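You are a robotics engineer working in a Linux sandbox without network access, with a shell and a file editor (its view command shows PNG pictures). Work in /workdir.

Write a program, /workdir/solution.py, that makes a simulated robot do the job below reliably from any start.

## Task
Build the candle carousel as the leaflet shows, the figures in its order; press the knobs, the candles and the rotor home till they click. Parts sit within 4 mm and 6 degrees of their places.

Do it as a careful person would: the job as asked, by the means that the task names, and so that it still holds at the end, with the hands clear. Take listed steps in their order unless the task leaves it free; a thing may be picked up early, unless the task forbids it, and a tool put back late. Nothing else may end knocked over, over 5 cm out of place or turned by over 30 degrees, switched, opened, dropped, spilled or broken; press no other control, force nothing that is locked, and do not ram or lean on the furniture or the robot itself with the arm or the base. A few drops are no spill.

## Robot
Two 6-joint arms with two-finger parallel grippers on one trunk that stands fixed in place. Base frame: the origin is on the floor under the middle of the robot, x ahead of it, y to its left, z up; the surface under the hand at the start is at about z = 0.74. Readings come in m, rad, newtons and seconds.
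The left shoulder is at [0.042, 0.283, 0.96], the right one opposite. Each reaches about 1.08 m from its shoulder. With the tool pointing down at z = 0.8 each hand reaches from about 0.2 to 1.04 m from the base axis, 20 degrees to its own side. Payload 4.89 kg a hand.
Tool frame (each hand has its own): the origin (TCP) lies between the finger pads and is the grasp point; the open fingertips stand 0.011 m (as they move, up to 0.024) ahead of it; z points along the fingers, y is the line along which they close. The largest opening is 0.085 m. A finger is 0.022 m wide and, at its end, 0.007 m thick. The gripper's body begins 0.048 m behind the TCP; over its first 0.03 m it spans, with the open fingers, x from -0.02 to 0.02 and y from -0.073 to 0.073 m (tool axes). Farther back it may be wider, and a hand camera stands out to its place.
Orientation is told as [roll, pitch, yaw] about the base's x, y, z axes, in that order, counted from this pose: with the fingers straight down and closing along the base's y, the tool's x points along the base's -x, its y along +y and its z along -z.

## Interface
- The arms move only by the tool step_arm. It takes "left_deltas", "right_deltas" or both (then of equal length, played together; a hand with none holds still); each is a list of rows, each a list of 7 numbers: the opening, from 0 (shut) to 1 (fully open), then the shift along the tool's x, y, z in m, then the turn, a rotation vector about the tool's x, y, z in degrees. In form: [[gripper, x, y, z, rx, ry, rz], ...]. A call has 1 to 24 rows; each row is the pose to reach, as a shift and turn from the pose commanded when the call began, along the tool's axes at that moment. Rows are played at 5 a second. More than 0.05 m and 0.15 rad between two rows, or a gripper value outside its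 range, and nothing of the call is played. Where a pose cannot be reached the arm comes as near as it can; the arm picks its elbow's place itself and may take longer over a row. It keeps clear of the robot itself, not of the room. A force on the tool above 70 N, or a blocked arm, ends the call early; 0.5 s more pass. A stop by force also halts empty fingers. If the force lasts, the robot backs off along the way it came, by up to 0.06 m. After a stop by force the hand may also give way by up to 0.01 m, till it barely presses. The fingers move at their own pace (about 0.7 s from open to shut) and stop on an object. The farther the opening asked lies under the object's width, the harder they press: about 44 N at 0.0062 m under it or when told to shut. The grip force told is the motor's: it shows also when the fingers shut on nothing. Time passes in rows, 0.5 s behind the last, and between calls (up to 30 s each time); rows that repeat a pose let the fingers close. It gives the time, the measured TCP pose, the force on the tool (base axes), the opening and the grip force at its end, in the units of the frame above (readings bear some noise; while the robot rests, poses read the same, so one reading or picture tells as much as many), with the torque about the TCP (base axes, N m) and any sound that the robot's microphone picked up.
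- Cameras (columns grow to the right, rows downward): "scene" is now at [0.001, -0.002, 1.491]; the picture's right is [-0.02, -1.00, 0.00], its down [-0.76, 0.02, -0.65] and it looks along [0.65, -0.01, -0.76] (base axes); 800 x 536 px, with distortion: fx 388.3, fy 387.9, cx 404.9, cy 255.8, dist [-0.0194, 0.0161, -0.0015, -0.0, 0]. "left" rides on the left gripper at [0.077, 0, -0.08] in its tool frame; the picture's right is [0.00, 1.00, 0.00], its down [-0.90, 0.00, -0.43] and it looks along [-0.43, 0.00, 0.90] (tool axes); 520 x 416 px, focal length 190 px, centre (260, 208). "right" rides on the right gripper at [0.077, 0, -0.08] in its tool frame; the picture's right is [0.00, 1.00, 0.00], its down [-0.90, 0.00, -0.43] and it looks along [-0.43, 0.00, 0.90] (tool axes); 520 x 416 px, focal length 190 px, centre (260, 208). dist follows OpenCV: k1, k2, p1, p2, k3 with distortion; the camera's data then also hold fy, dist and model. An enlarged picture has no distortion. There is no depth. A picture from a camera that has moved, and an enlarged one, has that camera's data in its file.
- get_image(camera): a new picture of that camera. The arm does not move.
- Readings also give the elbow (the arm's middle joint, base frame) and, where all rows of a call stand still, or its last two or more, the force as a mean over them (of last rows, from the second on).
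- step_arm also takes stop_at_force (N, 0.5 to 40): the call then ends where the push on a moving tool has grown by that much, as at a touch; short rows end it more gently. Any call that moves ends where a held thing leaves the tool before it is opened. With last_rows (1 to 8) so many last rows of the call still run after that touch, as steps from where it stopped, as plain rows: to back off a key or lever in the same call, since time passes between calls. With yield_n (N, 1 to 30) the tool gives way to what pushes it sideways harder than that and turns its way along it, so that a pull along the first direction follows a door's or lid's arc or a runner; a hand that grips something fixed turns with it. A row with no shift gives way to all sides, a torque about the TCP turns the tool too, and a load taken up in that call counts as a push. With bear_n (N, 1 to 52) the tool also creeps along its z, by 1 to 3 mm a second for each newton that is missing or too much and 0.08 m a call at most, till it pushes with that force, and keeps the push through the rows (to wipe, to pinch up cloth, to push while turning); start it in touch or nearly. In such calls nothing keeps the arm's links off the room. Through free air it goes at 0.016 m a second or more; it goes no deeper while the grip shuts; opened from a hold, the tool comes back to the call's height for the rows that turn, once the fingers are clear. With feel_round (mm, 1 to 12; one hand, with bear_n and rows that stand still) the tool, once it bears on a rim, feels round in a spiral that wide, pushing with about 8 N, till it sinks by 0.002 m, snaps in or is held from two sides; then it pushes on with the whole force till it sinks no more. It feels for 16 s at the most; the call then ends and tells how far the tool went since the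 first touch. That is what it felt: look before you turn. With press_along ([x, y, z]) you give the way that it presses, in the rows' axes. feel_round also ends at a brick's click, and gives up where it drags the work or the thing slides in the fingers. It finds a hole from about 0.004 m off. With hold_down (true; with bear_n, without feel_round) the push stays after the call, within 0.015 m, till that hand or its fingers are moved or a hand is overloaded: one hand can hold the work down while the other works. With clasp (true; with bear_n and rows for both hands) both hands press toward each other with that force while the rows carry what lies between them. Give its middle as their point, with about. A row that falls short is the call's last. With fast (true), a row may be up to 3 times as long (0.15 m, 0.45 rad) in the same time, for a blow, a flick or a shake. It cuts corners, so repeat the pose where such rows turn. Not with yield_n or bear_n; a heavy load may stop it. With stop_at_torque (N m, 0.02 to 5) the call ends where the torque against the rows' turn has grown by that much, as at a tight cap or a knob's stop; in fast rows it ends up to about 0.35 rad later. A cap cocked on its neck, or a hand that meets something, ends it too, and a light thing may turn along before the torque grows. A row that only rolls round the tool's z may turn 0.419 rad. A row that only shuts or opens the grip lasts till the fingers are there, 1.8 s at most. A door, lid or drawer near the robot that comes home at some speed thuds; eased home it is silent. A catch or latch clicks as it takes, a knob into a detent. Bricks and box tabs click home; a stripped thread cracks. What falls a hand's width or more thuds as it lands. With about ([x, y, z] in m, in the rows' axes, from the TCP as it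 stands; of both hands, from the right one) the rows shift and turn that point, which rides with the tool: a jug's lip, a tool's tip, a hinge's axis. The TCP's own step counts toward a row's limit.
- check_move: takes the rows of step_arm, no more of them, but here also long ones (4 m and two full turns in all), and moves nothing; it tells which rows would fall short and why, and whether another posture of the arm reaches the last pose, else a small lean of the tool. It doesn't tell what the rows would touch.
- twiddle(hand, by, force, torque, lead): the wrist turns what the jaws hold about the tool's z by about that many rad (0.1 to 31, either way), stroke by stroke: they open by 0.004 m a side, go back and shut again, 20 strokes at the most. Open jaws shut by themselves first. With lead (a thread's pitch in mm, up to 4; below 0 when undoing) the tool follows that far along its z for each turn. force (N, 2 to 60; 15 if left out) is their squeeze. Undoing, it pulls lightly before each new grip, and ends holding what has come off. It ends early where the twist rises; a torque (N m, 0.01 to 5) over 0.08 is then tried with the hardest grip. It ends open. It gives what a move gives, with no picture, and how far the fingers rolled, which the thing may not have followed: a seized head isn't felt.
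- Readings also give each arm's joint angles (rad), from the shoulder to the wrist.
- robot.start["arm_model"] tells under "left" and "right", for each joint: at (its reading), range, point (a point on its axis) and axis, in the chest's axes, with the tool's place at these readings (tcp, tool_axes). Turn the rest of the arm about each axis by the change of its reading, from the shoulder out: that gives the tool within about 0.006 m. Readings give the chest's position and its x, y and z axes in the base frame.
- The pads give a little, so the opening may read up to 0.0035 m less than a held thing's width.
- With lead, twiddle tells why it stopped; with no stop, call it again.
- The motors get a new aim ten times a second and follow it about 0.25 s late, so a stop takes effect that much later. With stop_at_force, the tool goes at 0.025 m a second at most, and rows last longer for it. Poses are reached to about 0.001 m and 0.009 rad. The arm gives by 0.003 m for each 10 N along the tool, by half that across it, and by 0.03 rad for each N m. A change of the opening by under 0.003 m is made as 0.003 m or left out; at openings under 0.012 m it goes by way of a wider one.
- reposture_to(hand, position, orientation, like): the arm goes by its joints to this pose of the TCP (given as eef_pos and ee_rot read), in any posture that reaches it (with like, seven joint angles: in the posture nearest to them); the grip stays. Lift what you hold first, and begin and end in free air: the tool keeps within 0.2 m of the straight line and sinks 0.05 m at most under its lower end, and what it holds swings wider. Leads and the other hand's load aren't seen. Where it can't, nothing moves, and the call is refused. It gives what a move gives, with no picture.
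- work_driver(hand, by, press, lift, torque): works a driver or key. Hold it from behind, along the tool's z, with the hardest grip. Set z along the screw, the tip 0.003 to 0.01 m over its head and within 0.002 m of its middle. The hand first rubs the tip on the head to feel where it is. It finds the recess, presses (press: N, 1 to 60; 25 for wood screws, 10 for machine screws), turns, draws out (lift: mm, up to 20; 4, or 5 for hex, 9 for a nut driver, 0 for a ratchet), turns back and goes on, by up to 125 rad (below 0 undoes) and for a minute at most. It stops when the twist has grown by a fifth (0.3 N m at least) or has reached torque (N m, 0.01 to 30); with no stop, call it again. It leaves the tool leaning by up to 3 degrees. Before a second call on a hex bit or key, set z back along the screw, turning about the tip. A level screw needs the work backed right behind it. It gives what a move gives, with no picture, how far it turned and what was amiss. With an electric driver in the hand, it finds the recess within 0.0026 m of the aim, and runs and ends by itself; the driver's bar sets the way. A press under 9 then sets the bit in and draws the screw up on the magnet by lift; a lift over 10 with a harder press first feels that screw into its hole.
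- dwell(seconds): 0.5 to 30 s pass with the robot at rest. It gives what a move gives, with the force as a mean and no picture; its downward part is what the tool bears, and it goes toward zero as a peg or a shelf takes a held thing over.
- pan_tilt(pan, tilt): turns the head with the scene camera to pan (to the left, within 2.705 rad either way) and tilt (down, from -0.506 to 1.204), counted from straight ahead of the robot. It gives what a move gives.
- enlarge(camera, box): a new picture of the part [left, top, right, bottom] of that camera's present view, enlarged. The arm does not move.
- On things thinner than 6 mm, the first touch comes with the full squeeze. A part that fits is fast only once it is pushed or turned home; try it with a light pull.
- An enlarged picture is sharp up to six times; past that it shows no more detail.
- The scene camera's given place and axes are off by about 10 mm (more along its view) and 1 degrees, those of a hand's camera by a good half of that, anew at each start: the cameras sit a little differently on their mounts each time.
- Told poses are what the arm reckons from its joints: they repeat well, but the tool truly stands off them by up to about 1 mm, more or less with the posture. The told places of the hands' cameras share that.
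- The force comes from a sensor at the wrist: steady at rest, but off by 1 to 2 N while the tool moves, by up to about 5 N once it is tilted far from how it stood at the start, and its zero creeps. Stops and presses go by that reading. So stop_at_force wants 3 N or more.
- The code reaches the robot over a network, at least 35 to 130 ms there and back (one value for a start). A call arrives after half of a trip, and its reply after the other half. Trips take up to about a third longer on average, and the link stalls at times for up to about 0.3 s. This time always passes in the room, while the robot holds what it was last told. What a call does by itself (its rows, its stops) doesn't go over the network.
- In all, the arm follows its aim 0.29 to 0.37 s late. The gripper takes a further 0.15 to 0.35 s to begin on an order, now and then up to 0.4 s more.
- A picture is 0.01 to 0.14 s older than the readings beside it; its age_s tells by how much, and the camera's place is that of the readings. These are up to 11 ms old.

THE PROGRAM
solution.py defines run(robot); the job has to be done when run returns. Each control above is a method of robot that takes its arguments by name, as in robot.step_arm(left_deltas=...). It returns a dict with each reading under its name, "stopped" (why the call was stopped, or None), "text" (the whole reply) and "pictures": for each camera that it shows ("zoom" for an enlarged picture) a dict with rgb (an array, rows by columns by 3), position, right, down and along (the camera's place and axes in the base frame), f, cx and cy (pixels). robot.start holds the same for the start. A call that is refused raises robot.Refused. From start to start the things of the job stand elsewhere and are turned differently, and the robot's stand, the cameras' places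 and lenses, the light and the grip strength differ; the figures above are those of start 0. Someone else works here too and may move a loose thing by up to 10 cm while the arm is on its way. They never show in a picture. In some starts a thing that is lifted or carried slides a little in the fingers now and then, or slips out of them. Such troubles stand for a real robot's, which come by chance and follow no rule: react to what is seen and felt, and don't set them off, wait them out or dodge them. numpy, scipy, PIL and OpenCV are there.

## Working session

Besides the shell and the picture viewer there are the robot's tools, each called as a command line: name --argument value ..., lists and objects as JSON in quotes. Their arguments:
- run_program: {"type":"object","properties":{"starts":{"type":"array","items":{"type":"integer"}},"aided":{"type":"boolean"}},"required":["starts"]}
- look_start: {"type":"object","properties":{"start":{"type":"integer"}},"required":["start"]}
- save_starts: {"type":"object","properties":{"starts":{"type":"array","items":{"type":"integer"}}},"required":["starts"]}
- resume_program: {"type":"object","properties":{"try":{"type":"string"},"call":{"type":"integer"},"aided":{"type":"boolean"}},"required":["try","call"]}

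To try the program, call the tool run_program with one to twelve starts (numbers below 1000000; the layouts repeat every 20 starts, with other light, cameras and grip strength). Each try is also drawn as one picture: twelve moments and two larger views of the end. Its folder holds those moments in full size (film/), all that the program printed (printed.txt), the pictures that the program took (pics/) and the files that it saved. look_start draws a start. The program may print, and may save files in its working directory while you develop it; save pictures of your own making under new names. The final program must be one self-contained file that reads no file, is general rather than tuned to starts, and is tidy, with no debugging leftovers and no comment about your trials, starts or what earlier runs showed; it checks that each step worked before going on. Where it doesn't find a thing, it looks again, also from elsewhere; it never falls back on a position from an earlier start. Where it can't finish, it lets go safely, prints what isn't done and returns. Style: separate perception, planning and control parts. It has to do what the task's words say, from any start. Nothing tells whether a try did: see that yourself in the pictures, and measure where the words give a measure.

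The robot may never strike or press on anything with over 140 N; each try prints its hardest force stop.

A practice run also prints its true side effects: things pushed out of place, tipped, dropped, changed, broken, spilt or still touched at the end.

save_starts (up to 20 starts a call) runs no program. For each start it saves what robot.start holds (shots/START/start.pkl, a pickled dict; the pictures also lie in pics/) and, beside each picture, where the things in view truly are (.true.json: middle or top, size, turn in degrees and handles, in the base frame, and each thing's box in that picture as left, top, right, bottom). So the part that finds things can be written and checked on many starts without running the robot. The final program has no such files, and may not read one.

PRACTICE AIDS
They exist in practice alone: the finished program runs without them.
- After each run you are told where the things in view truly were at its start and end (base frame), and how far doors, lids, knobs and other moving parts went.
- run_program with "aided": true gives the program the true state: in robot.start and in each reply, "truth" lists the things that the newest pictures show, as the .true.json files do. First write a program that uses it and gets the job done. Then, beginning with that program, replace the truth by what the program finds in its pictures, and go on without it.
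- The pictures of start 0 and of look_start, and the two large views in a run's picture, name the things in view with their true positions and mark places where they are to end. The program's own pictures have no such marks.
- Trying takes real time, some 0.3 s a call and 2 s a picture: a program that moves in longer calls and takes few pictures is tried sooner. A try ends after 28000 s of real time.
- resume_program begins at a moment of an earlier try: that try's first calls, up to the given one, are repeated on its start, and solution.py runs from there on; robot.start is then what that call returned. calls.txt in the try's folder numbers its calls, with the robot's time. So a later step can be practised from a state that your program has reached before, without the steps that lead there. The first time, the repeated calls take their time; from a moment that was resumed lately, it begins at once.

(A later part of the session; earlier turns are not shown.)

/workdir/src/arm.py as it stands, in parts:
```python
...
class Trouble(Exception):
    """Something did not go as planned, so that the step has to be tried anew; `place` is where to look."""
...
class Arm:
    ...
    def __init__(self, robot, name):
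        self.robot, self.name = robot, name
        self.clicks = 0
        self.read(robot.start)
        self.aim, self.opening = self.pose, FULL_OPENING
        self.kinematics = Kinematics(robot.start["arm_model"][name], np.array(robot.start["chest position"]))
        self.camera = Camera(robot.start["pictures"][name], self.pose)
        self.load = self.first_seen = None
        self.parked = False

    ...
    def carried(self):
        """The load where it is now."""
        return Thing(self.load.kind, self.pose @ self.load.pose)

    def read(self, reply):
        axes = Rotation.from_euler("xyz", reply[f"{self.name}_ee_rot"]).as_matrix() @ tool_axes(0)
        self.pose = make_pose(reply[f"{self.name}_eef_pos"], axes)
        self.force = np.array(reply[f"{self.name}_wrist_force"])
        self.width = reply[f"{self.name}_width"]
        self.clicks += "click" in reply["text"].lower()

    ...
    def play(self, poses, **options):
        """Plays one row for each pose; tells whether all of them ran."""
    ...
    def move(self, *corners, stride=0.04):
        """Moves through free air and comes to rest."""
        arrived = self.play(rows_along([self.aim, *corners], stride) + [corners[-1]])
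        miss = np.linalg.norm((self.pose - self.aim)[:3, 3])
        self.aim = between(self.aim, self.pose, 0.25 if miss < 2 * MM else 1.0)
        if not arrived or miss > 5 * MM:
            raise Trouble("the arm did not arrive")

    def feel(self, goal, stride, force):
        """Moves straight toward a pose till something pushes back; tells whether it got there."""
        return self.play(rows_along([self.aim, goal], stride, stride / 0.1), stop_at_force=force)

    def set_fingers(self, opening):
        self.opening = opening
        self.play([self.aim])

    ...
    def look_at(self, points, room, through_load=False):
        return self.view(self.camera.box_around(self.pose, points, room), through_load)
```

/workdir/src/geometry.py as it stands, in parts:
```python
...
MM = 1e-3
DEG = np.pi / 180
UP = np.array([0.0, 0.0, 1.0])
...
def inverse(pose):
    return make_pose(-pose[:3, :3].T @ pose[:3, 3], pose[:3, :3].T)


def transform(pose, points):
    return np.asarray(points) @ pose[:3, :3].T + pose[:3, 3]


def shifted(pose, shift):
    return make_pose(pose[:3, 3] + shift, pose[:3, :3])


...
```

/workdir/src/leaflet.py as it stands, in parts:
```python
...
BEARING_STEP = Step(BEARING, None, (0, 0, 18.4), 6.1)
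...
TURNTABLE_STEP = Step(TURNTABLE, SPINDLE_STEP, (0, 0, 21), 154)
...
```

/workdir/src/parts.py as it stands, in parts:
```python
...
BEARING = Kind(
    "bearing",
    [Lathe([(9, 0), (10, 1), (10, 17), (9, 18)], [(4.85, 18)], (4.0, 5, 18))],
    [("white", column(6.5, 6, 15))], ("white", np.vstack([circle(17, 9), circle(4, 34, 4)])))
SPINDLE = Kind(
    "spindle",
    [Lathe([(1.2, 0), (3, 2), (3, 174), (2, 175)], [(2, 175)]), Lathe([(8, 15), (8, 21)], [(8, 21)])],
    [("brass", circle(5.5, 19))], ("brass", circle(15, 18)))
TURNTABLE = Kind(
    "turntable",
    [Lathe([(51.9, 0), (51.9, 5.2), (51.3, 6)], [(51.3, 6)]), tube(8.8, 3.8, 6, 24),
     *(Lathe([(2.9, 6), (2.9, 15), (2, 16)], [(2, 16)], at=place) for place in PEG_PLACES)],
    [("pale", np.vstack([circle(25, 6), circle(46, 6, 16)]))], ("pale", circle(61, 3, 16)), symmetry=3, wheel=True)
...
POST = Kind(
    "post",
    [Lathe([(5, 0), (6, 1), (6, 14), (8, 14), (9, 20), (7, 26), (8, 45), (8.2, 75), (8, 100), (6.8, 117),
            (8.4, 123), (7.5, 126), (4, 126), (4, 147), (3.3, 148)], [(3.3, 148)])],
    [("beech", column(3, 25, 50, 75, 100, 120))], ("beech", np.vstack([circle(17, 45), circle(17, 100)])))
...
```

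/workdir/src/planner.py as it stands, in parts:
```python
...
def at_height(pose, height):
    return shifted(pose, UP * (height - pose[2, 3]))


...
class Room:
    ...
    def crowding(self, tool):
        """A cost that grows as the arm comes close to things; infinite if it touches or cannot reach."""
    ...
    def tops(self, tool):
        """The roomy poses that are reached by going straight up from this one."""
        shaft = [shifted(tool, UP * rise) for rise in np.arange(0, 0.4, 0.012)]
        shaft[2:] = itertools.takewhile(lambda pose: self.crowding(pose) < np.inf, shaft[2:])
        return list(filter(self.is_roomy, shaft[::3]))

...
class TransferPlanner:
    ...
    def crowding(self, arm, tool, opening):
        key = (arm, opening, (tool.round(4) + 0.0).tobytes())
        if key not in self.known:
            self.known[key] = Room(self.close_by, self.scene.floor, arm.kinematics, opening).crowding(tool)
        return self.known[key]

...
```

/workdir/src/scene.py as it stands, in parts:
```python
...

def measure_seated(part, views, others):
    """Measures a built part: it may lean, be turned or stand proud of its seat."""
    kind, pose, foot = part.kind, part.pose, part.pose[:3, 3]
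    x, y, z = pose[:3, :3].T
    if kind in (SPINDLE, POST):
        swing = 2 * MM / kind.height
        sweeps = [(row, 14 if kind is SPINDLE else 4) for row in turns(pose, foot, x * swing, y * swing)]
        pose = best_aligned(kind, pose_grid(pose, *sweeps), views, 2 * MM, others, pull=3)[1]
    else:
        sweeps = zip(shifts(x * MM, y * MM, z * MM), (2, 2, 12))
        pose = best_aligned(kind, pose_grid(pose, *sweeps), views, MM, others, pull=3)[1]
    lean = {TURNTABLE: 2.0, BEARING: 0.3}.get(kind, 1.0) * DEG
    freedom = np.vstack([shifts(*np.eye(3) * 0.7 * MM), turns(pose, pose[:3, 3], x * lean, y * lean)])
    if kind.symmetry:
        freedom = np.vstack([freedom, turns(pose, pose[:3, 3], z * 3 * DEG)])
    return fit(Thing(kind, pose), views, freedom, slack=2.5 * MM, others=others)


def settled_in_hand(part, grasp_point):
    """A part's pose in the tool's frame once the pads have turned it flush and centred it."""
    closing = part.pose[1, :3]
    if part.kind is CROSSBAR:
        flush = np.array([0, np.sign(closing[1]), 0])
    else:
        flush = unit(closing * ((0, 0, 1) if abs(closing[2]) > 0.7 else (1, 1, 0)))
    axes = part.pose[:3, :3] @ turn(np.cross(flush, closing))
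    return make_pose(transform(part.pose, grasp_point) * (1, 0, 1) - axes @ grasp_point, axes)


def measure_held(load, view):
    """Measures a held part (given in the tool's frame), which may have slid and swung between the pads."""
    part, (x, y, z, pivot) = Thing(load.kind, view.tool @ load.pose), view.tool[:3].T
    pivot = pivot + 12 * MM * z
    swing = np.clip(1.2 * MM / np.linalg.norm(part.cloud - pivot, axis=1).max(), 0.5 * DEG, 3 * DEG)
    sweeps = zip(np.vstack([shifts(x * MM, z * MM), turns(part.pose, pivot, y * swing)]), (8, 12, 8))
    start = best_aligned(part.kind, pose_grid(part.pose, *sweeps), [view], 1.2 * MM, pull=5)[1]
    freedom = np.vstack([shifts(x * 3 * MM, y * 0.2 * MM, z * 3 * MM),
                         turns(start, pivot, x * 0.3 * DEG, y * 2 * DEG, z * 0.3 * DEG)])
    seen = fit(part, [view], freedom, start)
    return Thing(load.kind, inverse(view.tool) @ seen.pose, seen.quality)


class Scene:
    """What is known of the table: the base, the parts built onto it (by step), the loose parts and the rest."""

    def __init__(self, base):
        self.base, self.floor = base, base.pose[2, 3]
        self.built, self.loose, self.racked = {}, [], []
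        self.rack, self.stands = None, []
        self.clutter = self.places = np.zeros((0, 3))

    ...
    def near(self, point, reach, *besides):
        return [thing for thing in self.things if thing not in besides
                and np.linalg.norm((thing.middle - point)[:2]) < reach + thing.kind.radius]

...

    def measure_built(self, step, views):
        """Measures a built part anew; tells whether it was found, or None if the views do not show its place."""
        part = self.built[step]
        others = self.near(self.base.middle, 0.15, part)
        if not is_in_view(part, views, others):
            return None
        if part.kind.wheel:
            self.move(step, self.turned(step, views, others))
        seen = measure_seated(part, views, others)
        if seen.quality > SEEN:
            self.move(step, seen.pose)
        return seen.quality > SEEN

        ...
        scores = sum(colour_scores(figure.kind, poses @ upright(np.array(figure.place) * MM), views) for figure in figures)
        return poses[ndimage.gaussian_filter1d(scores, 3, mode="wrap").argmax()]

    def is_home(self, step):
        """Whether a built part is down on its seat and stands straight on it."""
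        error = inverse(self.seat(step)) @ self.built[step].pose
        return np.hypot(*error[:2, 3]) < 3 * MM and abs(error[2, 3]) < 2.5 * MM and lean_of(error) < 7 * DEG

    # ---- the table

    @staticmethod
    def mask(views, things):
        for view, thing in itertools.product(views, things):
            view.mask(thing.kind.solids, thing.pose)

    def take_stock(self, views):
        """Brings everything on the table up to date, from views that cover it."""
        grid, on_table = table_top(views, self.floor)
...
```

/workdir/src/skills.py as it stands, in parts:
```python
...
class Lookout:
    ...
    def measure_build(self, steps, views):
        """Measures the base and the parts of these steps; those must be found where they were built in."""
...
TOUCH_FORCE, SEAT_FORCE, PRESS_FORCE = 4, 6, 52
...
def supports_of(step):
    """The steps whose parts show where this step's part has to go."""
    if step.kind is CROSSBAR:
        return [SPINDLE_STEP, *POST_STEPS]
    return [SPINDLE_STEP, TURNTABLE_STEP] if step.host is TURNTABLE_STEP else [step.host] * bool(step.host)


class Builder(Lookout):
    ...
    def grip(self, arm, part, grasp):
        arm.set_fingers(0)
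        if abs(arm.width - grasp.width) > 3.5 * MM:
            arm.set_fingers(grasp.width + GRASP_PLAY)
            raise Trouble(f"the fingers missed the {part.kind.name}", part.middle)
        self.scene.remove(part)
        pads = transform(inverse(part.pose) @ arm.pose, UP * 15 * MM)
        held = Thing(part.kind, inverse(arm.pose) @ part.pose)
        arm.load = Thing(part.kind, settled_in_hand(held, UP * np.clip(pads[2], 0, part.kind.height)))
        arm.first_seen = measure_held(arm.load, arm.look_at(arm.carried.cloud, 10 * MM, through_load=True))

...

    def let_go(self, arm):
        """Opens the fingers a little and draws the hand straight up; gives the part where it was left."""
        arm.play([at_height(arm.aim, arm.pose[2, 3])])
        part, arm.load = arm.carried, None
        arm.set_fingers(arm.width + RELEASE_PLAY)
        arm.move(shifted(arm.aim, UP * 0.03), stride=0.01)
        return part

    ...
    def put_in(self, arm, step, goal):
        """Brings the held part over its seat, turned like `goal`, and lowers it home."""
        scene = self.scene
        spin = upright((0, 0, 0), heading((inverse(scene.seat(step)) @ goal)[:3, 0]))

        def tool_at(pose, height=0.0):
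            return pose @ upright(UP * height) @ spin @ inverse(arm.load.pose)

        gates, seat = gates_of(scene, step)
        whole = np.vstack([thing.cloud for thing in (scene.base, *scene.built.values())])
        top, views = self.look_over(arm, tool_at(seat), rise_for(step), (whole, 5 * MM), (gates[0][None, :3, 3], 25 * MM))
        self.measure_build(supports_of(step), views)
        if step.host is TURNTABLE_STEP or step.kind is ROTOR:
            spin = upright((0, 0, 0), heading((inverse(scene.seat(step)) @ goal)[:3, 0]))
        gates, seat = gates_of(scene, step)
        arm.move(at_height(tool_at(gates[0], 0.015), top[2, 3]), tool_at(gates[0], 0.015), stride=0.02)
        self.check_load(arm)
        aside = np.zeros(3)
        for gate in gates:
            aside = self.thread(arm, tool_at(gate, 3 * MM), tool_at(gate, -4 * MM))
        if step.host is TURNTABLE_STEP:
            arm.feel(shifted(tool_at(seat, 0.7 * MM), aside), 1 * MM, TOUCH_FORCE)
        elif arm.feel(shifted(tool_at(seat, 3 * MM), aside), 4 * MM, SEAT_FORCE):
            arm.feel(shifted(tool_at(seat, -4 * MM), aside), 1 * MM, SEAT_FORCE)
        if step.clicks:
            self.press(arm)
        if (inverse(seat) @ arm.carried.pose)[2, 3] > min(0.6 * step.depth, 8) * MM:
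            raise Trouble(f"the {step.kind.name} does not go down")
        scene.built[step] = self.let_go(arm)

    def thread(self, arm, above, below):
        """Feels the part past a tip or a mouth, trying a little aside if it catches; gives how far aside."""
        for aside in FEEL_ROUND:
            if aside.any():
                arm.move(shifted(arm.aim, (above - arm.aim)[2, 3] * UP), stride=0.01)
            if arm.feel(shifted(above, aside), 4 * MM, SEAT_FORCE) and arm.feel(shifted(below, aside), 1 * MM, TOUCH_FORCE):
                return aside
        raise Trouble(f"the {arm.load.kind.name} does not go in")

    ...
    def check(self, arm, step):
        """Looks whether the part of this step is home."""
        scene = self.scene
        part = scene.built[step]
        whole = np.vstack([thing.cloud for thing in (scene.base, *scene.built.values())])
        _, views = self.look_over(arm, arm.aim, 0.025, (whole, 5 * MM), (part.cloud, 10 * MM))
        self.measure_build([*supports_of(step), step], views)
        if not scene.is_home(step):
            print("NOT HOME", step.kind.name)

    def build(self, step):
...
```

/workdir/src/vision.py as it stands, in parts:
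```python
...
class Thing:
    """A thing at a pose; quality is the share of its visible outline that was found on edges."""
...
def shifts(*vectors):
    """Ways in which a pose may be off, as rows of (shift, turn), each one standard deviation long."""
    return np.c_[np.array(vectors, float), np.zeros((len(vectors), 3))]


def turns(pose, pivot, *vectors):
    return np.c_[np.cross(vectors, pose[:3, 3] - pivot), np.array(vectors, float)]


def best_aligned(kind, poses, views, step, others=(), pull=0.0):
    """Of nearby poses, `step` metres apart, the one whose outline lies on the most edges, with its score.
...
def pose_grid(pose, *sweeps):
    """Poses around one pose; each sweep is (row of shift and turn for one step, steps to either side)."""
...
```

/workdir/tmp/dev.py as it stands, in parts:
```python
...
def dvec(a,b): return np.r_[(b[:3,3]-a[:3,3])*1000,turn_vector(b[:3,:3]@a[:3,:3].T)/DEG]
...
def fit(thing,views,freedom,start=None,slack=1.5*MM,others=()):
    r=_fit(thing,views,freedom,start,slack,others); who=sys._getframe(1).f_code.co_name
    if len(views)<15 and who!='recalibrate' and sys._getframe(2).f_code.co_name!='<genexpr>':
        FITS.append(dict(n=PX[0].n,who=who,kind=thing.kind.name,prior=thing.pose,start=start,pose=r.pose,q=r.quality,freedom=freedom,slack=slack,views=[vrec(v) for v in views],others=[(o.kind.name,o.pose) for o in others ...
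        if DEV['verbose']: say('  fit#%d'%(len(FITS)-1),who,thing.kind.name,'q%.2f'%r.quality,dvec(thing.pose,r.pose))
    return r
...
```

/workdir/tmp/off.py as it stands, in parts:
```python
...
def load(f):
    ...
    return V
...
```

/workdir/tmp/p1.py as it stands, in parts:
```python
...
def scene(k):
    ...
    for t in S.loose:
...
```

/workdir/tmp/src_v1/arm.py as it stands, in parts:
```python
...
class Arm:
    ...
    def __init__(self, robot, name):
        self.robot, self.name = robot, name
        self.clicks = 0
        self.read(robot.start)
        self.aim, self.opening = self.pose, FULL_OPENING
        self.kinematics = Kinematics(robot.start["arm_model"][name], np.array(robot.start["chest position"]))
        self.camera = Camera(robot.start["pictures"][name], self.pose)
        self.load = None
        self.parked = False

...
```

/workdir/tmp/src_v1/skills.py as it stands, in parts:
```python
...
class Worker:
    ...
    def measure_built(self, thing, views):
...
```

```bash
cd /workdir && python - <<'E'
def sub(f,a,b,n=1):
    t=open(f).read(); assert t.count(a)>=1,(f,a); open(f,'w').write(t.replace(a,b,n))
sub('src/planner.py','''        """The roomy poses that are reached by going straight up from this one."""
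        shaft = [shifted(tool, UP * rise) for rise in np.arange(0, 0.4, 0.012)]
        shaft[2:] = itertools.takewhile(lambda pose: self.crowding(pose) < np.inf, shaft[2:])
        return list(filter(self.is_roomy, shaft[::3]))''','''        """The roomy poses that are reached by going straight up from this one, which may be in touch."""
        shaft = (shifted(tool, UP * rise) for rise in np.arange(0, 0.4, 0.012))
        shaft = itertools.dropwhile(lambda pose: self.crowding(pose) == np.inf, shaft)
        shaft = itertools.takewhile(lambda pose: self.crowding(pose) < np.inf, shaft)
        return list(filter(self.is_roomy, list(shaft)[::3]))''')
E
cut -c1-150 runs/014_start2/full.txt | head -70;  for s in 3 6 9; do grep -h "measure_held\|built\|seated" runs/014_start$s/full.txt | cut -c1-100; done
```

```text
[45]   cal 5 q0.94 [-2.1 -0.2  0.2 -0.   0.  -0. ] [ 0.9 -4.4 -4.8  0.1 -0.3  0.2]
[59]   cal 5 q0.96 [ 2.4  0.4 -1.2 -0.   0.   0.1] [-1.5  3.6  2.7 -0.5 -0.4  0.4]
[59] STEP 0 bearing 
[59]  plan bearing left pick -120/-0/0 place -114/0/-0 cost 0.2 
[63]   fit#2 sharpen bearing q0.96 [-0.9  0.1 -2.3  0.   0.   0. ]
[63]   fit#3 measure_resting bearing q0.98 [-0.  -0.  -0.1 -0.  -0.   0. ]
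[66]   fit#4 take bearing q0.97 [-0.4 -0.2 -0.3  0.   0.   0. ]
[66]   fit#5 take bearing q0.91 [-0.  0.  0.  0.  0.  0.]
[68]   fit#6 measure_held bearing q0.92 [-1.  -1.8 -0.6  0.1 -0.1  0. ]
[69]   play 6 12 True F [ 0.2 -0.1 -0.4] w19.2 err [ 0.1 -0.3 -0.1] part [-112.6 -186.6   25.3]
[75]   fit#7 sharpen base q0.94 [-0.2  0.1 -0.3  0.   0.  -0.1]
[77]   fit#8 measure_held bearing q0.96 [ 0.  -0.   0.  -0.1  0.   0. ]
[78]   play 3 6 True F [ 0.  -0.2  0.2] w19.2 err [ 0.2 -0.3 -0. ] part [-0.2 -0.4 27.5]
[79]   play 8 4 False F [-0.6 -0.5  0.5] w19.2 err [-0.2 -0.1  0. ] part [-0.1  0.1 24. ]
[80]   play 2  True F [ 0.  -0.6 -0.1] w19.2 err [-0.2 -0.3 -0. ] part [-0.3  0.  27.5]
[81]   play 1 6 True F [ 0.1 -0.4 -0.3] w19.2 err [-0.3 -0.1 -0.1] part [ 0.3 -0.9 27.4]
[82]   play 8 4 False F [ 0.  -0.1  0. ] w19.2 err [-0.6 -0.3  0. ] part [-0.  -0.7 24.9]
[83]   play 2  True F [ 0.3  0.1 -0.2] w19.2 err [-0.6 -0.4 -0.6] part [-0.1 -0.7 26.9]
[84]   play 1 6 True F [ 0.1  0.8 -0.2] w19.2 err [ 0.4 -0.4  0.4] part [ 1.1 -0.7 27.9]
[85]   play 7 4 False F [-0.2 -0.2 -0.1] w19.2 err [ 0.  -0.4  0. ] part [ 0.9 -0.3 24.4]
[86]   play 2  True F [ 0.   0.2 -0.4] w19.2 err [ 0.1  0.6 -0. ] part [ 1.9  0.  27.5]
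[87]   play 1 6 True F [-0.2  0.  -0.5] w19.2 err [ 0.1 -0.3 -0.1] part [ 0.6  0.8 27.4]
[88]   play 8 4 True F [ 0.3 -0.9  0.3] w19.2 err [-0.1 -0.4  0.4] part [ 0.4  0.9 20.9]
[89]   play 1 6 True F [-0.1 -0.6  0.2] w19.2 err [ 0.  -0.5 -0.4] part [ 0.3  0.8 21. ]
[90]   play 8 6 False F [0.2 0.  0.6] w19.2 err [ 0.  -0.3  0. ] part [ 0.5  0.8 18.8]
[91]   play 1  True F [ 0.1 -0.2  0.4] w19.2 err [ 0.  -0.3  0. ] part [ 0.5  0.8 18.8]
[99]   fit#9 sharpen base q0.93 [ 0.1  0.3 -0.1  0.   0.   0. ]
[99]   fit#10 measure_seated bearing q0.91 [-0.3 -0.1 -0.6  0.1 -0.   0. ]
[99]  built bearing [-0.1 -0.3 -0.2] lean 0.1
[99] STEP 1 spindle 
[99]  plan spindle right pick 79/-0/0 place 81/-0/0 cost 0.5 
[106]   fit#11 sharpen spindle q0.89 [ 0.4  1.4 -2.2  0.   0.   0. ]
[106]   fit#12 measure_resting spindle q0.91 [ 0.2 -0.2 -0.2 -0.1 -0.1  0. ]
[109]   fit#13 take spindle q0.91 [-0.3  0.4 -0.3  0.   0.   0. ]
[109]   fit#14 take spindle q0.86 [-0.1  0.  -0.1  0.   0.   0. ]
[111]   fit#15 measure_held spindle q0.92 [ 1.2  0.3 -0.5 -0.1 -0.2 -0. ]
[112]   play 5 12 True F [ 0.2 -0.4 -1.1] w5.6 err [-0.2  0.4  0.4] part [-120.1 -397.3   31.8]
[118]   fit#16 sharpen base q0.90 [-0.5 -0.   1.4 -0.   0.   0.1]
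[118]   fit#17 measure_seated bearing q0.84 [ 0.1  0.2 -0.3 -0.  -0.  -0. ]
[120]   fit#18 measure_held spindle q0.83 [ 0.2  0.2 -0.8 -0.2  0.  -0. ]
[121]   play 3 6 True F [ 0.3 -0.3 -0.4] w5.6 err [ 0.6  0.3 -0.2] part [ 0.9 -0.3 40.7]
[122]   play 8 4 True F [ 0.5 -0.3  0. ] w5.6 err [ 0.3 -0.  -0.2] part [ 0.5  0.  33.7]
[123]   play 2 6 True F [ 0.2 -0.5 -0.6] w5.6 err [0.4 0.2 0.5] part [ 0.8 -0.1 28.4]
[124]   play 8 6 True F [ 0.5 -0.4  2.3] w5.6 err [0.8 0.4 1.7] part [ 1.2 -0.4 22.6]
[125]   play 1  True F [ 0.6 -0.4  0.5] w5.6 err [0.7 0.3 0.1] part [ 1.  -0.4 22.7]
[133]   fit#19 sharpen base q0.94 [-0.1 -0.1  0.1  0.   0.  -0. ]
[133]   fit#20 measure_seated bearing q0.95 [-0.1  0.1 -0.2  0.   0.   0. ]
[133]   fit#21 measure_seated spindle q0.93 [-0.4 -1.1 -1.  -1.   0.6  0. ]
NOT HOME spindle
[133]  built spindle [ 0.  -0.3 -3.2] lean 0.2
[133] STEP 2 turntable 
[133]  plan turntable right pick -25/42/0 place -54/42/-0 cost 1.0 
[137]   fit#22 sharpen turntable q0.86 [-0.9 -0.2  2.2  0.   0.  -0.3]
[137]   fit#23 measure_resting turntable q0.86 [-0.  0.  0. -0. -0. -0.]
[140]   fit#24 take turntable q0.84 [ 0.1  0.2  0.1 -0.  -0.   0.1]
[140]   fit#25 take turntable q0.84 [-0.   0.1  0.1 -0.  -0.   0. ]
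[142]   fit#26 measure_held turntable q0.64 [-0.3 -0.3 -0.7 -0.7 -1.  -0. ]
[143]   play 6 12 True F [ 1.5 -0.8 -1.2] w18.0 err [ 0.9 -0.4 -0.4] part [264.5   5.7  26.4]
[149]   fit#27 sharpen base q0.93 [ 0.2 -0.3  0.3  0.  -0.  -0.1]
[149]   fit#28 measure_seated spindle q0.89 [ 0.3 -0.  -0.4  0.2 -0.   0. ]
[151]   fit#29 measure_held turntable q0.78 [-0.6  0.5  0.1  0.5  0.5  0. ]
[152]   play 4 6 True F [ 0.7  0.1 -0.1] w18.0 err [0.1 0.2 0.3] part [ -0.1  -0.4 201.4]
[153]   play 7 4 True F [0.7 0.  0.3] w18.0 err [-0.1  0.1  0.6] part [ -0.3  -0.2 194.7]
[154]   play 4 6 True F [ 1.1 -0.1  0.1] w18.0 err [-0.3  0.3  0.1] part [ -0.   -0.2 181.2]
[155]   play 7 4 True F [0.7 0.  0.2] w18.0 err [-0.2  0.1  0.2] part [ -0.2  -0.4 174.3]
[157]   play 32 6 True F [0.1 0.3 0.3] w18.0 err [0.2 0.  0.8] part [ 0.1 -0.8 47.9]
[158]   play 7 6 False F [1.  0.9 1.4] w18.0 err [-0.5  0.8  0. ] part [ 0.6  0.2 45.2]
[159]   play 1  True F [0.6 0.8 0.8] w18.0 err [-0.5  0.   0.3] part [-0.1 -0.2 45.5]
Trouble there is no clear route
~~~~^^^^^^^^^^^^^^^^^^^^^^^^^^^^^^^^^^^^^^^^^^^^^^^^^^^^^^^^^^^^^
[68]   fit#6 measure_held bearing q0.81 [ 1.3 -0.4 -0.4 -0.  -0.3  0.1]
[77]   fit#8 measure_held bearing q0.79 [ 0.1  0.2  0.1 -0.  -0.1  0. ]
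[90]   fit#10 measure_seated bearing q0.90 [-0.3 -0.1  0.7  0.   0.1  0. ]
[90]  built bearing [-0.3 -0.   0.3] lean 0.1
[99]   fit#15 measure_held spindle q0.90 [ 1.5 -1.  -1.6  0.5 -0.3  0. ]
[106]   fit#17 measure_seated bearing q0.80 [-0.1 -0.   0.1  0.1  0.  -0. ]
[108]   fit#18 measure_held spindle q0.93 [-0.4  0.2  0.   0.5  0.3  0. ]
[121]   fit#20 measure_seated bearing q0.70 [ 0.5  0.2  0.5 -0.   0.1  0. ]
[121]   fit#21 measure_seated spindle q0.94 [ 0.7 -0.5  0.7 -0.2 -0.4  0. ]
[121]  built spindle [1.  0.2 0.1] lean 0.1
[130]   fit#26 measure_held turntable q0.45 [ 9.5  2.8 -2.4 -0.8  3.1  0.1]
[137]   fit#28 measure_seated spindle q0.94 [ 0.   0.2 -0.1  0.1 -0.   0. ]
[139]   fit#29 measure_held turntable q0.49 [ 0.7  0.1 -0.3 -0.1  0.4  0.1]
[68]   fit#6 measure_held bearing q0.90 [ 0.6 -0.3 -0.9 -0.1 -0.2 -0. ]
[77]   fit#8 measure_held bearing q0.88 [ 0.1 -0.1 -0.1 -0.1  0.2 -0. ]
[99]   fit#10 measure_seated bearing q0.96 [-0.  -0.6 -0.3  0.   0.1 -0. ]
[99]  built bearing [-0.1  0.4  0.3] lean 0.2
[108]   fit#15 measure_held spindle q0.93 [ 0.2  0.6 -0.2  0.5 -0.  -0. ]
[115]   fit#17 measure_seated bearing q0.92 [0.  0.1 0.1 0.1 0.  0. ]
[117]   fit#18 measure_held spindle q0.92 [-0.6 -0.1  0.   0.4  0.4 -0. ]
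[130]   fit#20 measure_seated bearing q0.88 [ 0.1 -0.5 -0.1  0.   0.  -0. ]
[130]   fit#21 measure_seated spindle q0.82 [ 0.1 -0.9  0.4 -0.2 -0.1 -0. ]
[130]  built spindle [ 1.  -0.6 -0.5] lean 0.7
[139]   fit#26 measure_held turntable q0.63 [-0.2  0.5 -1.1  0.8  0.   0.1]
[146]   fit#28 measure_seated spindle q0.97 [ 0.6 -1.   2.2 -1.2 -0.3  0. ]
[148]   fit#29 measure_held turntable q0.85 [-0.  -0.1  0.6 -0.7 -0.3  0. ]
[68]   fit#6 measure_held bearing q0.95 [ 0.3 -0.2 -0.5 -0.1  0.1 -0. ]
[77]   fit#8 measure_held bearing q0.94 [-0.  -0.  -0.  -0.   0.1 -0. ]
[90]   fit#10 measure_seated bearing q0.90 [ 0.2 -0.1 -0.3  0.   0.1  0. ]
[90]  built bearing [-0.4 -0.3  0.1] lean 0.1
[99]   fit#15 measure_held spindle q0.89 [ 0.1 -0.8 -2.6  0.9  0.2 -0. ]
[106]   fit#17 measure_seated bearing q0.79 [-0.2  0.2  0.6  0.1  0.   0. ]
[108]   fit#18 measure_held spindle q0.93 [-0.2  0.1 -0.2  0.4  0.1 -0. ]
[121]   fit#20 measure_seated bearing q0.87 [ 0.1 -0.5  0.1  0.   0.  -0. ]
[121]   fit#21 measure_seated spindle q0.78 [-0.2 -0.   0.4 -0.2  0.   0. ]
[121]  built spindle [-0.5  0.2 -0.3] lean 0.5
[130]   fit#26 measure_held turntable q0.82 [-0.1 -0.4 -0.7 -0.7 -0.2 -0. ]
[137]   fit#28 measure_seated spindle q0.87 [ 0.5 -0.7 -0.4 -0.4 -0.1  0. ]
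[139]   fit#29 measure_held turntable q0.81 [-0.1 -0.1 -0.   0.2  0.2 -0.1]
```

```bash
cd /workdir && python tmp/lg.py 014_start2 6 4 21:13 15 18 26 29 28:1
```

```text
(no output)
```

View /workdir/tmp/a.png

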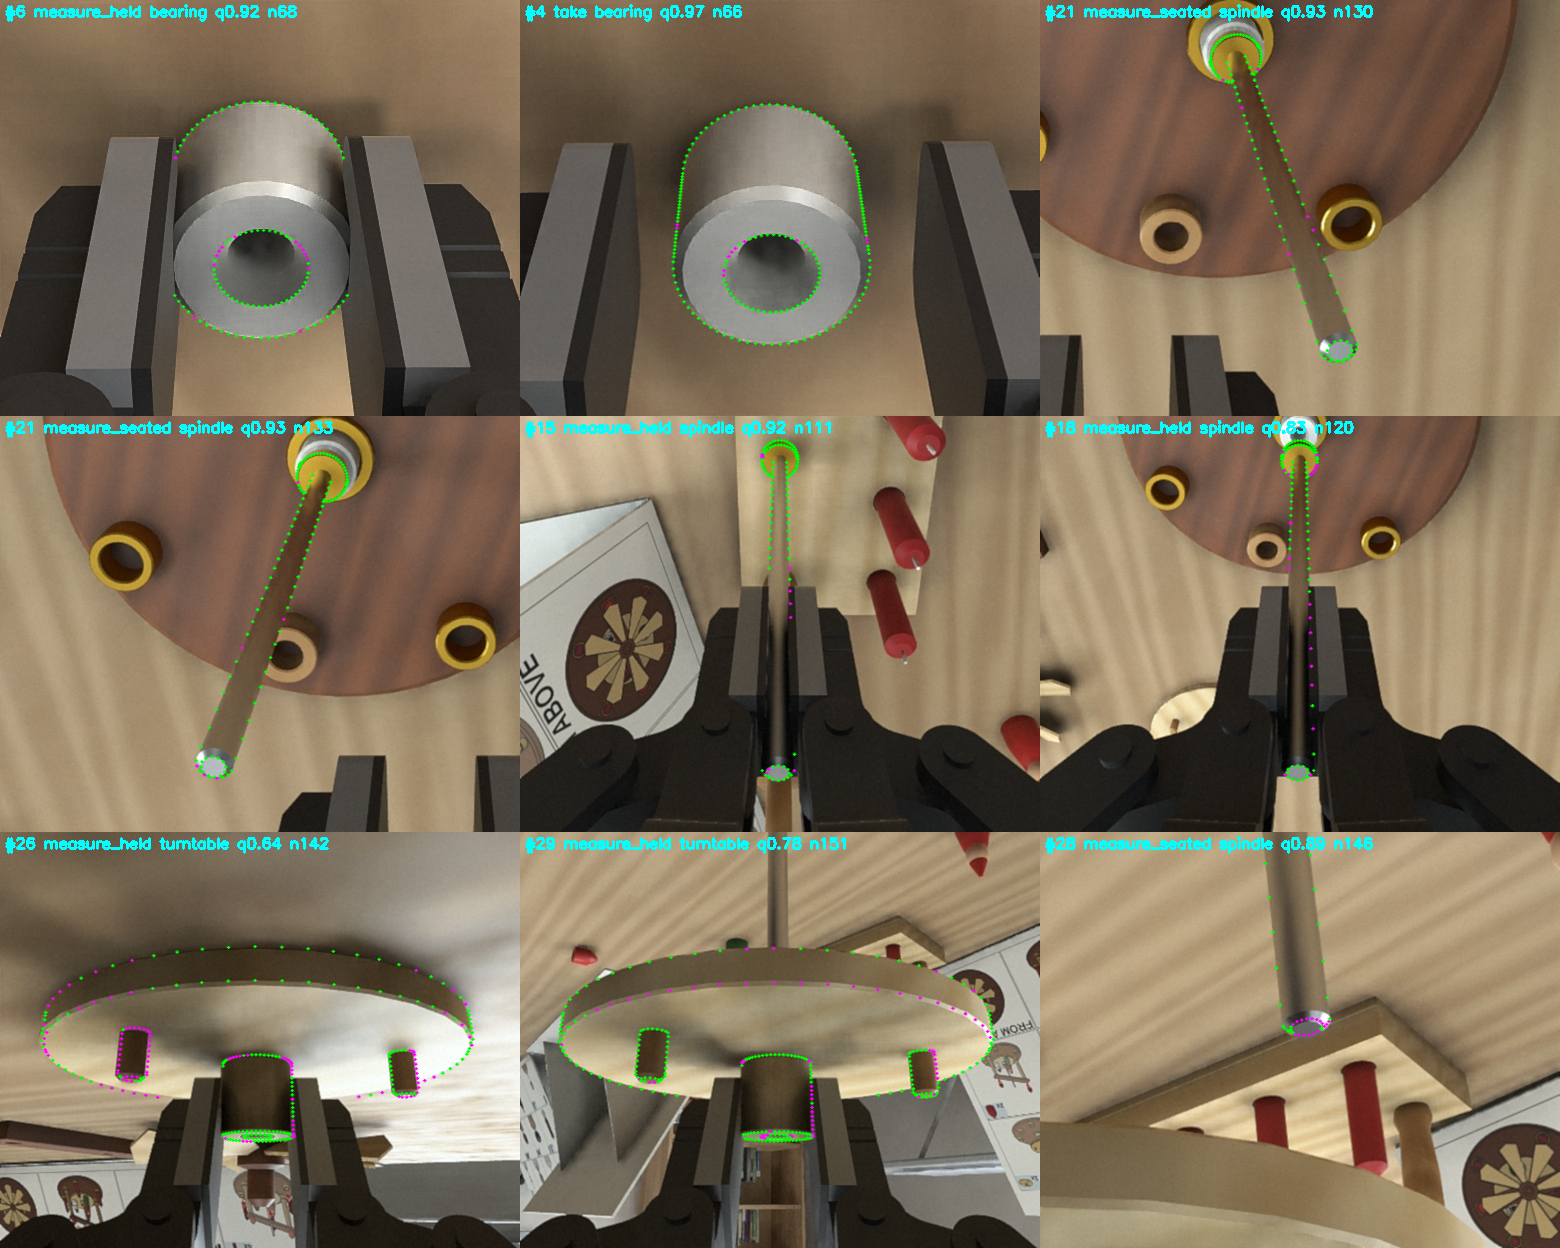

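```bash
cd /workdir && cat > tmp/ed.py <<'E'
def sub(f,a,b,n=1):
    f='/workdir/'+f; t=open(f).read(); assert t.count(a)>=1,(f,a); open(f,'w').write(t.replace(a,b,n))
def redef(f,start,end,new):
    """replace from the line starting with `start` up to (not including) `end` (None: EOF)"""
    f='/workdir/'+f; t=open(f).read(); i=t.index(start); j=t.index(end,i+1) if end else len(t); open(f,'w').write(t[:i]+new+t[j:])
E
python - <<'E'
exec(open('/workdir/tmp/ed.py').read())
S='src/scene.py'
redef(S,'def measure_seated','def settled_in_hand','''def measure_seated(part, views, others, proud):
    """Measures a built part: it may lean or be turned and, if `proud`, may not be down on its seat."""
    kind, pose, foot = part.kind, part.pose, part.pose[:3, 3]
    x, y, z = pose[:3, :3].T
    if kind in (SPINDLE, POST):
        swing = 2 * MM / kind.height
        sweeps = [(row, 14 if kind is SPINDLE else 4) for row in turns(pose, foot, x * swing, y * swing)]
        pose = best_aligned(kind, pose_grid(pose, *sweeps), views, 2 * MM, others, pull=3)[1]
    else:
        sweeps = zip(shifts(x * MM, y * MM, z * MM), (2, 2, 12 * proud))
        pose = best_aligned(kind, pose_grid(pose, *sweeps), views, MM, others, pull=3)[1]
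    lean = {TURNTABLE: 2.0, BEARING: 0.1}.get(kind, 1.0) * DEG
    freedom = np.vstack([shifts(x * 0.5 * MM, y * 0.5 * MM, z * (0.5 if proud else 0.05) * MM),
                         turns(pose, pose[:3, 3], x * lean, y * lean, z * (3 if kind.symmetry else 0.01) * DEG)])
    return fit(Thing(kind, pose), views, freedom, slack=2.5 * MM, others=others)


''')
redef(S,'def measure_held','class Scene','''def measure_gripped(load, view):
    """Measures a part (given in the tool's frame) that the pads have shut on, but not yet lifted."""
    part = Thing(load.kind, view.tool @ load.pose)
    x, y, z, pivot = view.tool[:3].T
    spin = 4 * DEG if part.kind.wheel else 0.2 * DEG
    freedom = np.vstack([shifts(np.cross(y, UP) * MM, y * 0.2 * MM, UP * 0.05 * MM),
                         turns(part.pose, pivot, y * 0.2 * DEG, np.cross(y, UP) * 0.2 * DEG),
                         turns(part.pose, part.middle, UP * spin)])
    seen = fit(part, [view], freedom, slack=2 * MM)
    return Thing(load.kind, inverse(view.tool) @ seen.pose, seen.quality)


def measure_held(load, view):
    """Measures a carried part (given in the tool's frame), which may have slid and swung between the pads."""
    part, (x, y, z, pivot) = Thing(load.kind, view.tool @ load.pose), view.tool[:3].T
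    pivot = pivot + 12 * MM * z

    def refined(start, play):
        freedom = np.vstack([shifts(x * play, y * 0.1 * MM, z * play),
                             turns(start, pivot, x * 0.2 * DEG, y * play / 0.03, z * 0.2 * DEG)])
        return fit(part, [view], freedom, start)

    swing = np.clip(1.2 * MM / np.linalg.norm(part.cloud - pivot, axis=1).max(), 0.5 * DEG, 3 * DEG)
    sweeps = zip(np.vstack([shifts(x * MM, z * MM), turns(part.pose, pivot, y * swing)]), (8, 12, 8))
    still = refined(part.pose, 0.1 * MM)
    slid = refined(best_aligned(part.kind, pose_grid(part.pose, *sweeps), [view], 1.2 * MM, pull=5)[1], 2 * MM)
    seen = slid if slid.quality > still.quality + 0.15 else still
    return Thing(load.kind, inverse(view.tool) @ seen.pose, seen.quality)


''')
sub(S,'''    def measure_built(self, step, views):
        """Measures a built part anew; tells whether it was found, or None if the views do not show its place."""
''','''    def measure_built(self, step, views, proud=False):
        """Measures a built part anew; tells whether it was found, or None if the views do not show its place."""
''')
sub(S,'measure_seated(part, views, others)\n        if','measure_seated(part, views, others, proud)\n        if')
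sub(S,'''    # ---- the table
''','''    def settle(self, step):
        """Takes a part that is home to be exactly as high as its seat."""
        seat, pose = self.seat(step), self.built[step].pose
        self.move(step, shifted(pose, -seat[:3, 2] * (inverse(seat) @ pose)[2, 3]))

    # ---- the table
''')
K='src/skills.py'
redef(K,'        arm.first_seen = measure_held','    def let_go','''        arm.load = measure_gripped(arm.load, arm.look_at(arm.carried.cloud, 5 * MM, through_load=True))

    def check_load(self, arm):
        """Looks whether the part has slid in the fingers, and allows for it."""
        arm.load = measure_held(arm.load, arm.look_at(arm.carried.cloud, 10 * MM, through_load=True))

''')
sub('src/arm.py','self.load = self.first_seen = None','self.load = None')
sub('src/arm.py','''    def set_fingers(''','''    def steady(self, goal, point):
        """Nudges the tool till a point that rides with it is where the goal has it, as near as the joints allow."""
        for _ in range(5):
            miss = transform(goal, point) - transform(self.pose, point)
            if np.hypot(*miss[:2]) < 0.3 * MM:
                return
            self.play([shifted(self.aim, 0.7 * miss * (1, 1, 0.5))])

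    def set_fingers(''')
sub(K,'''            aside = self.thread(arm, tool_at(gate, 3 * MM), tool_at(gate, -4 * MM))
''','''            aside = self.thread(arm, tool_at(gate, 1.8 * MM), tool_at(gate, -3 * MM))
        if step.host is TURNTABLE_STEP:
            view = arm.look_at(scene.built[TURNTABLE_STEP].cloud, 5 * MM)
            measure_seated(scene.built[TURNTABLE_STEP], [view], scene.near(scene.base.middle, 0.15, scene.built[TURNTABLE_STEP]), False)
''')
redef(K,'            if arm.feel(shifted(above, aside)','        raise Trouble(f"the {arm.load.kind.name} does not go in")','''            if arm.feel(shifted(above, aside), 3 * MM, TOUCH_FORCE):
                arm.steady(shifted(above, aside), arm.load.pose[:3, 3])
                if arm.feel(shifted(below, aside), 6 * MM, TOUCH_FORCE):
                    return aside
''')
sub(K,"arm.move(shifted(arm.aim, (above - arm.aim)[2, 3] * UP), stride=0.01)","arm.move(at_height(arm.aim, above[2, 3] + 1 * MM), stride=0.01)")
sub(K,'''        self.measure_build([*supports_of(step), step], views)
        if not scene.is_home(step):
            print("NOT HOME", step.kind.name)
''','''        self.measure_build([each for each in supports_of(step) if each is not BEARING_STEP], views)
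        if not scene.measure_built(step, views, proud=True):
            raise Trouble(f"the {step.kind.name} is not where it was put", scene.base.middle)
        print("at", dvec(np.eye(4), inverse(scene.seat(step)) @ part.pose))
        if not scene.is_home(step):
            print("NOT HOME", step.kind.name)
        scene.settle(step)
''')
sub('tmp/dev.py',"""    if len(views)<15 and who!='recalibrate'""","""    if who=='measure_seated': thing=sys._getframe(1).f_locals['part']
    if len(views)<15 and who!='recalibrate'""")
E
./mk ""
```

```text
2107 lines
```

run_program --starts '[3,6,9,2]'

```text
start 3: the program ran to its end; ended at 180 s after 111 calls; force stops 0; side effects: py spindle is still touched; picture: runs/015_start3/film.png
truly, at the start (base frame, m): carousel base middle [0.663, 0.089, 0.756], turned -82.0 degrees; spindle bearing middle [0.712, -0.075, 0.749], turned -16.0 degrees; carousel spindle middle [0.805, -0.198, 0.832], turned 86.0 degrees; carousel turntable middle [0.53, 0.305, 0.752], turned 31.0 degrees; wooden fir middle [0.59, -0.071, 0.766], turned -151.0 degrees; wooden snowman middle [0.471, -0.254, 0.763], turned 102.0 degrees; wooden gnome middle [0.514, -0.155, 0.766], turned 13.0 degrees; carousel post middle [0.81, -0.129, 0.819], turned 86.0 degrees; carousel post middle [0.801, -0.267, 0.819], turned 86.0 degrees; carousel crossbar middle [0.818, 0.077, 0.745], turned 82.0 degrees; post knob middle [0.485, 0.117, 0.749], turned 124.0 degrees; post knob middle [0.516, -0.02, 0.749], turned -144.0 degrees; carousel rotor middle [0.713, 0.322, 0.761], turned 0.0 degrees; carousel candle middle [0.758, -0.126, 0.778], turned 86.0 degrees; carousel candle middle [0.755, -0.172, 0.778], turned 86.0 degrees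; carousel candle middle [0.752, -0.217, 0.778], turned 86.0 degrees
truly, at the end (base frame, m): carousel base middle [0.663, 0.089, 0.756], turned -82.0 degrees; spindle bearing middle [0.662, 0.089, 0.767], turned -23.0 degrees; carousel spindle middle [0.661, 0.09, 0.863], turned 82.0 degrees; carousel turntable middle [0.53, 0.305, 0.752], turned 31.0 degrees; wooden fir middle [0.59, -0.071, 0.766], turned -151.0 degrees; wooden snowman middle [0.471, -0.254, 0.763], turned 102.0 degrees; wooden gnome middle [0.514, -0.155, 0.766], turned 13.0 degrees; carousel post middle [0.81, -0.129, 0.819], turned 86.0 degrees; carousel post middle [0.801, -0.267, 0.819], turned 86.0 degrees; carousel crossbar middle [0.818, 0.077, 0.745], turned 82.0 degrees; post knob middle [0.485, 0.117, 0.749], turned 124.0 degrees; post knob middle [0.516, -0.02, 0.749], turned -144.0 degrees; carousel rotor middle [0.713, 0.322, 0.761], turned 0.0 degrees; carousel candle middle [0.758, -0.126, 0.778], turned 86.0 degrees; carousel candle middle [0.755, -0.172, 0.778], turned 86.0 degrees; carousel candle middle [0.752, -0.217, 0.778], turned 86.0 degrees
Trouble the spindle does not go down
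    raise Trouble(f"the {step.kind.name} does not go down")
<run_path>.Trouble: the spindle does not go down

real 177 s, calls 111

start 6: the program ran to its end; ended at 241 s after 162 calls; force stops 0; side effects: none; picture: runs/015_start6/film.png
truly, at the start (base frame, m): carousel base middle [0.495, -0.097, 0.756], turned 1.0 degrees; spindle bearing middle [0.674, -0.152, 0.749], turned -130.0 degrees; carousel spindle middle [0.774, -0.296, 0.832], turned 96.0 degrees; carousel turntable middle [0.52, 0.137, 0.752], turned -52.0 degrees; wooden fir middle [0.635, -0.205, 0.766], turned 148.0 degrees; wooden snowman middle [0.853, -0.379, 0.763], turned 61.0 degrees; wooden gnome middle [0.931, -0.341, 0.766], turned -23.0 degrees; carousel post middle [0.766, -0.227, 0.819], turned 96.0 degrees; carousel post middle [0.781, -0.365, 0.819], turned 96.0 degrees; carousel crossbar middle [0.715, -0.054, 0.745], turned 5.0 degrees; post knob middle [0.626, -0.304, 0.749], turned 21.0 degrees; post knob middle [0.717, -0.165, 0.749], turned 109.0 degrees; carousel rotor middle [0.759, 0.093, 0.761], turned 90.0 degrees; carousel candle middle [0.715, -0.233, 0.778], turned 96.0 degrees; carousel candle middle [0.72, -0.279, 0.778], turned 96.0 degrees; carousel candle middle [0.725, -0.324, 0.778], turned 96.0 degrees
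truly, at the end (base frame, m): carousel base middle [0.495, -0.097, 0.756], turned 1.0 degrees; spindle bearing middle [0.495, -0.098, 0.767], turned -127.0 degrees; carousel spindle middle [0.492, -0.093, 0.85], turned 91.0 degrees; carousel turntable middle [0.494, -0.097, 0.796], turned -32.0 degrees; wooden fir middle [0.635, -0.205, 0.766], turned 148.0 degrees; wooden snowman middle [0.853, -0.379, 0.763], turned 61.0 degrees; wooden gnome middle [0.931, -0.341, 0.766], turned -23.0 degrees; carousel post middle [0.766, -0.228, 0.819], turned 96.0 degrees; carousel post middle [0.781, -0.365, 0.819], turned 96.0 degrees; carousel crossbar middle [0.715, -0.054, 0.745], turned 5.0 degrees; post knob middle [0.626, -0.304, 0.749], turned 21.0 degrees; post knob middle [0.717, -0.165, 0.749], turned 109.0 degrees; carousel rotor middle [0.759, 0.093, 0.761], turned 90.0 degrees; carousel candle middle [0.714, -0.233, 0.778], turned 96.0 degrees; carousel candle middle [0.719, -0.279, 0.778], turned 96.0 degrees; carousel candle middle [0.724, -0.325, 0.778], turned 96.0 degrees
Trouble there is no clear route
    raise Trouble("there is no clear route")
<run_path>.Trouble: there is no clear route

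real 236 s, calls 162

start 9: the program ran to its end; ended at 247 s after 158 calls; force stops 0; side effects: none; picture: runs/015_start9/film.png
truly, at the start (base frame, m): carousel base middle [0.669, 0.036, 0.756], turned -94.0 degrees; spindle bearing middle [0.663, -0.143, 0.749], turned -178.0 degrees; carousel spindle middle [0.79, -0.235, 0.832], turned 89.0 degrees; carousel turntable middle [0.61, 0.234, 0.752], turned -113.0 degrees; wooden fir middle [0.861, -0.381, 0.766], turned 135.0 degrees; wooden snowman middle [0.614, -0.143, 0.763], turned -136.0 degrees; wooden gnome middle [0.604, -0.258, 0.766], turned -84.0 degrees; carousel post middle [0.791, -0.166, 0.819], turned 89.0 degrees; carousel post middle [0.788, -0.304, 0.819], turned 89.0 degrees; carousel crossbar middle [0.83, -0.036, 0.745], turned -85.0 degrees; post knob middle [0.582, -0.193, 0.749], turned -41.0 degrees; post knob middle [0.521, 0.034, 0.749], turned 154.0 degrees; carousel rotor middle [0.78, 0.235, 0.761], turned 90.0 degrees; carousel candle middle [0.739, -0.164, 0.778], turned 89.0 degrees; carousel candle middle [0.738, -0.21, 0.778], turned 89.0 degrees; carousel candle middle [0.737, -0.256, 0.778], turned 89.0 degrees
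truly, at the end (base frame, m): carousel base middle [0.669, 0.036, 0.756], turned -94.0 degrees; spindle bearing middle [0.669, 0.036, 0.767], turned 177.0 degrees; carousel spindle middle [0.667, 0.04, 0.85], turned 86.0 degrees; carousel turntable middle [0.668, 0.037, 0.796], turned -95.0 degrees; wooden fir middle [0.861, -0.381, 0.766], turned 135.0 degrees; wooden snowman middle [0.556, -0.111, 0.763], turned -138.0 degrees; wooden gnome middle [0.604, -0.258, 0.766], turned -84.0 degrees; carousel post middle [0.791, -0.166, 0.819], turned 89.0 degrees; carousel post middle [0.788, -0.304, 0.819], turned 89.0 degrees; carousel crossbar middle [0.83, -0.036, 0.745], turned -85.0 degrees; post knob middle [0.582, -0.193, 0.749], turned -41.0 degrees; post knob middle [0.521, 0.034, 0.749], turned 154.0 degrees; carousel rotor middle [0.78, 0.235, 0.761], turned 90.0 degrees; carousel candle middle [0.739, -0.164, 0.778], turned 89.0 degrees; carousel candle middle [0.738, -0.21, 0.778], turned 89.0 degrees; carousel candle middle [0.737, -0.256, 0.778], turned 89.0 degrees
Trouble there is no clear route
    raise Trouble("there is no clear route")
<run_path>.Trouble: there is no clear route

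real 240 s, calls 158

start 2: the program ran to its end; ended at 283 s after 201 calls; force stops 0; side effects: none; picture: runs/015_start2/film.png
truly, at the start (base frame, m): carousel base middle [0.541, 0.015, 0.756], turned 67.0 degrees; spindle bearing middle [0.667, -0.163, 0.749], turned -150.0 degrees; carousel spindle middle [0.859, -0.254, 0.832], turned 79.0 degrees; carousel turntable middle [0.643, 0.259, 0.752], turned -70.0 degrees; wooden fir middle [0.711, -0.289, 0.766], turned 105.0 degrees; wooden snowman middle [0.928, -0.392, 0.763], turned -1.0 degrees; wooden gnome middle [0.744, -0.032, 0.766], turned -31.0 degrees; carousel post middle [0.872, -0.186, 0.819], turned 79.0 degrees; carousel post middle [0.846, -0.321, 0.819], turned 79.0 degrees; carousel crossbar middle [0.804, 0.07, 0.745], turned -179.0 degrees; post knob middle [0.589, -0.397, 0.749], turned -7.0 degrees; post knob middle [0.718, 0.013, 0.749], turned -92.0 degrees; carousel rotor middle [0.81, 0.181, 0.761], turned 86.0 degrees; carousel candle middle [0.821, -0.176, 0.778], turned 79.0 degrees; carousel candle middle [0.812, -0.221, 0.778], turned 79.0 degrees; carousel candle middle [0.803, -0.266, 0.778], turned 79.0 degrees
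truly, at the end (base frame, m): carousel base middle [0.541, 0.015, 0.756], turned 67.0 degrees; spindle bearing middle [0.542, 0.015, 0.767], turned -138.0 degrees; carousel spindle middle [0.543, 0.011, 0.85], turned 85.0 degrees; carousel turntable middle [0.542, 0.013, 0.796], turned -100.0 degrees; wooden fir middle [0.711, -0.289, 0.766], turned 105.0 degrees; wooden snowman middle [0.928, -0.392, 0.763], turned -1.0 degrees; wooden gnome middle [0.744, -0.032, 0.766], turned -31.0 degrees; carousel post middle [0.872, -0.186, 0.819], turned 79.0 degrees; carousel post middle [0.846, -0.321, 0.819], turned 79.0 degrees; carousel crossbar middle [0.804, 0.07, 0.745], turned -179.0 degrees; post knob middle [0.589, -0.397, 0.749], turned -7.0 degrees; post knob middle [0.718, 0.013, 0.749], turned -92.0 degrees; carousel rotor middle [0.81, 0.181, 0.761], turned 86.0 degrees; carousel candle middle [0.821, -0.176, 0.778], turned 79.0 degrees; carousel candle middle [0.812, -0.221, 0.778], turned 79.0 degrees; carousel candle middle [0.803, -0.266, 0.778], turned 79.0 degrees
Trouble there is no clear route
    raise Trouble("there is no clear route")
<run_path>.Trouble: there is no clear route

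real 273 s, calls 201
```

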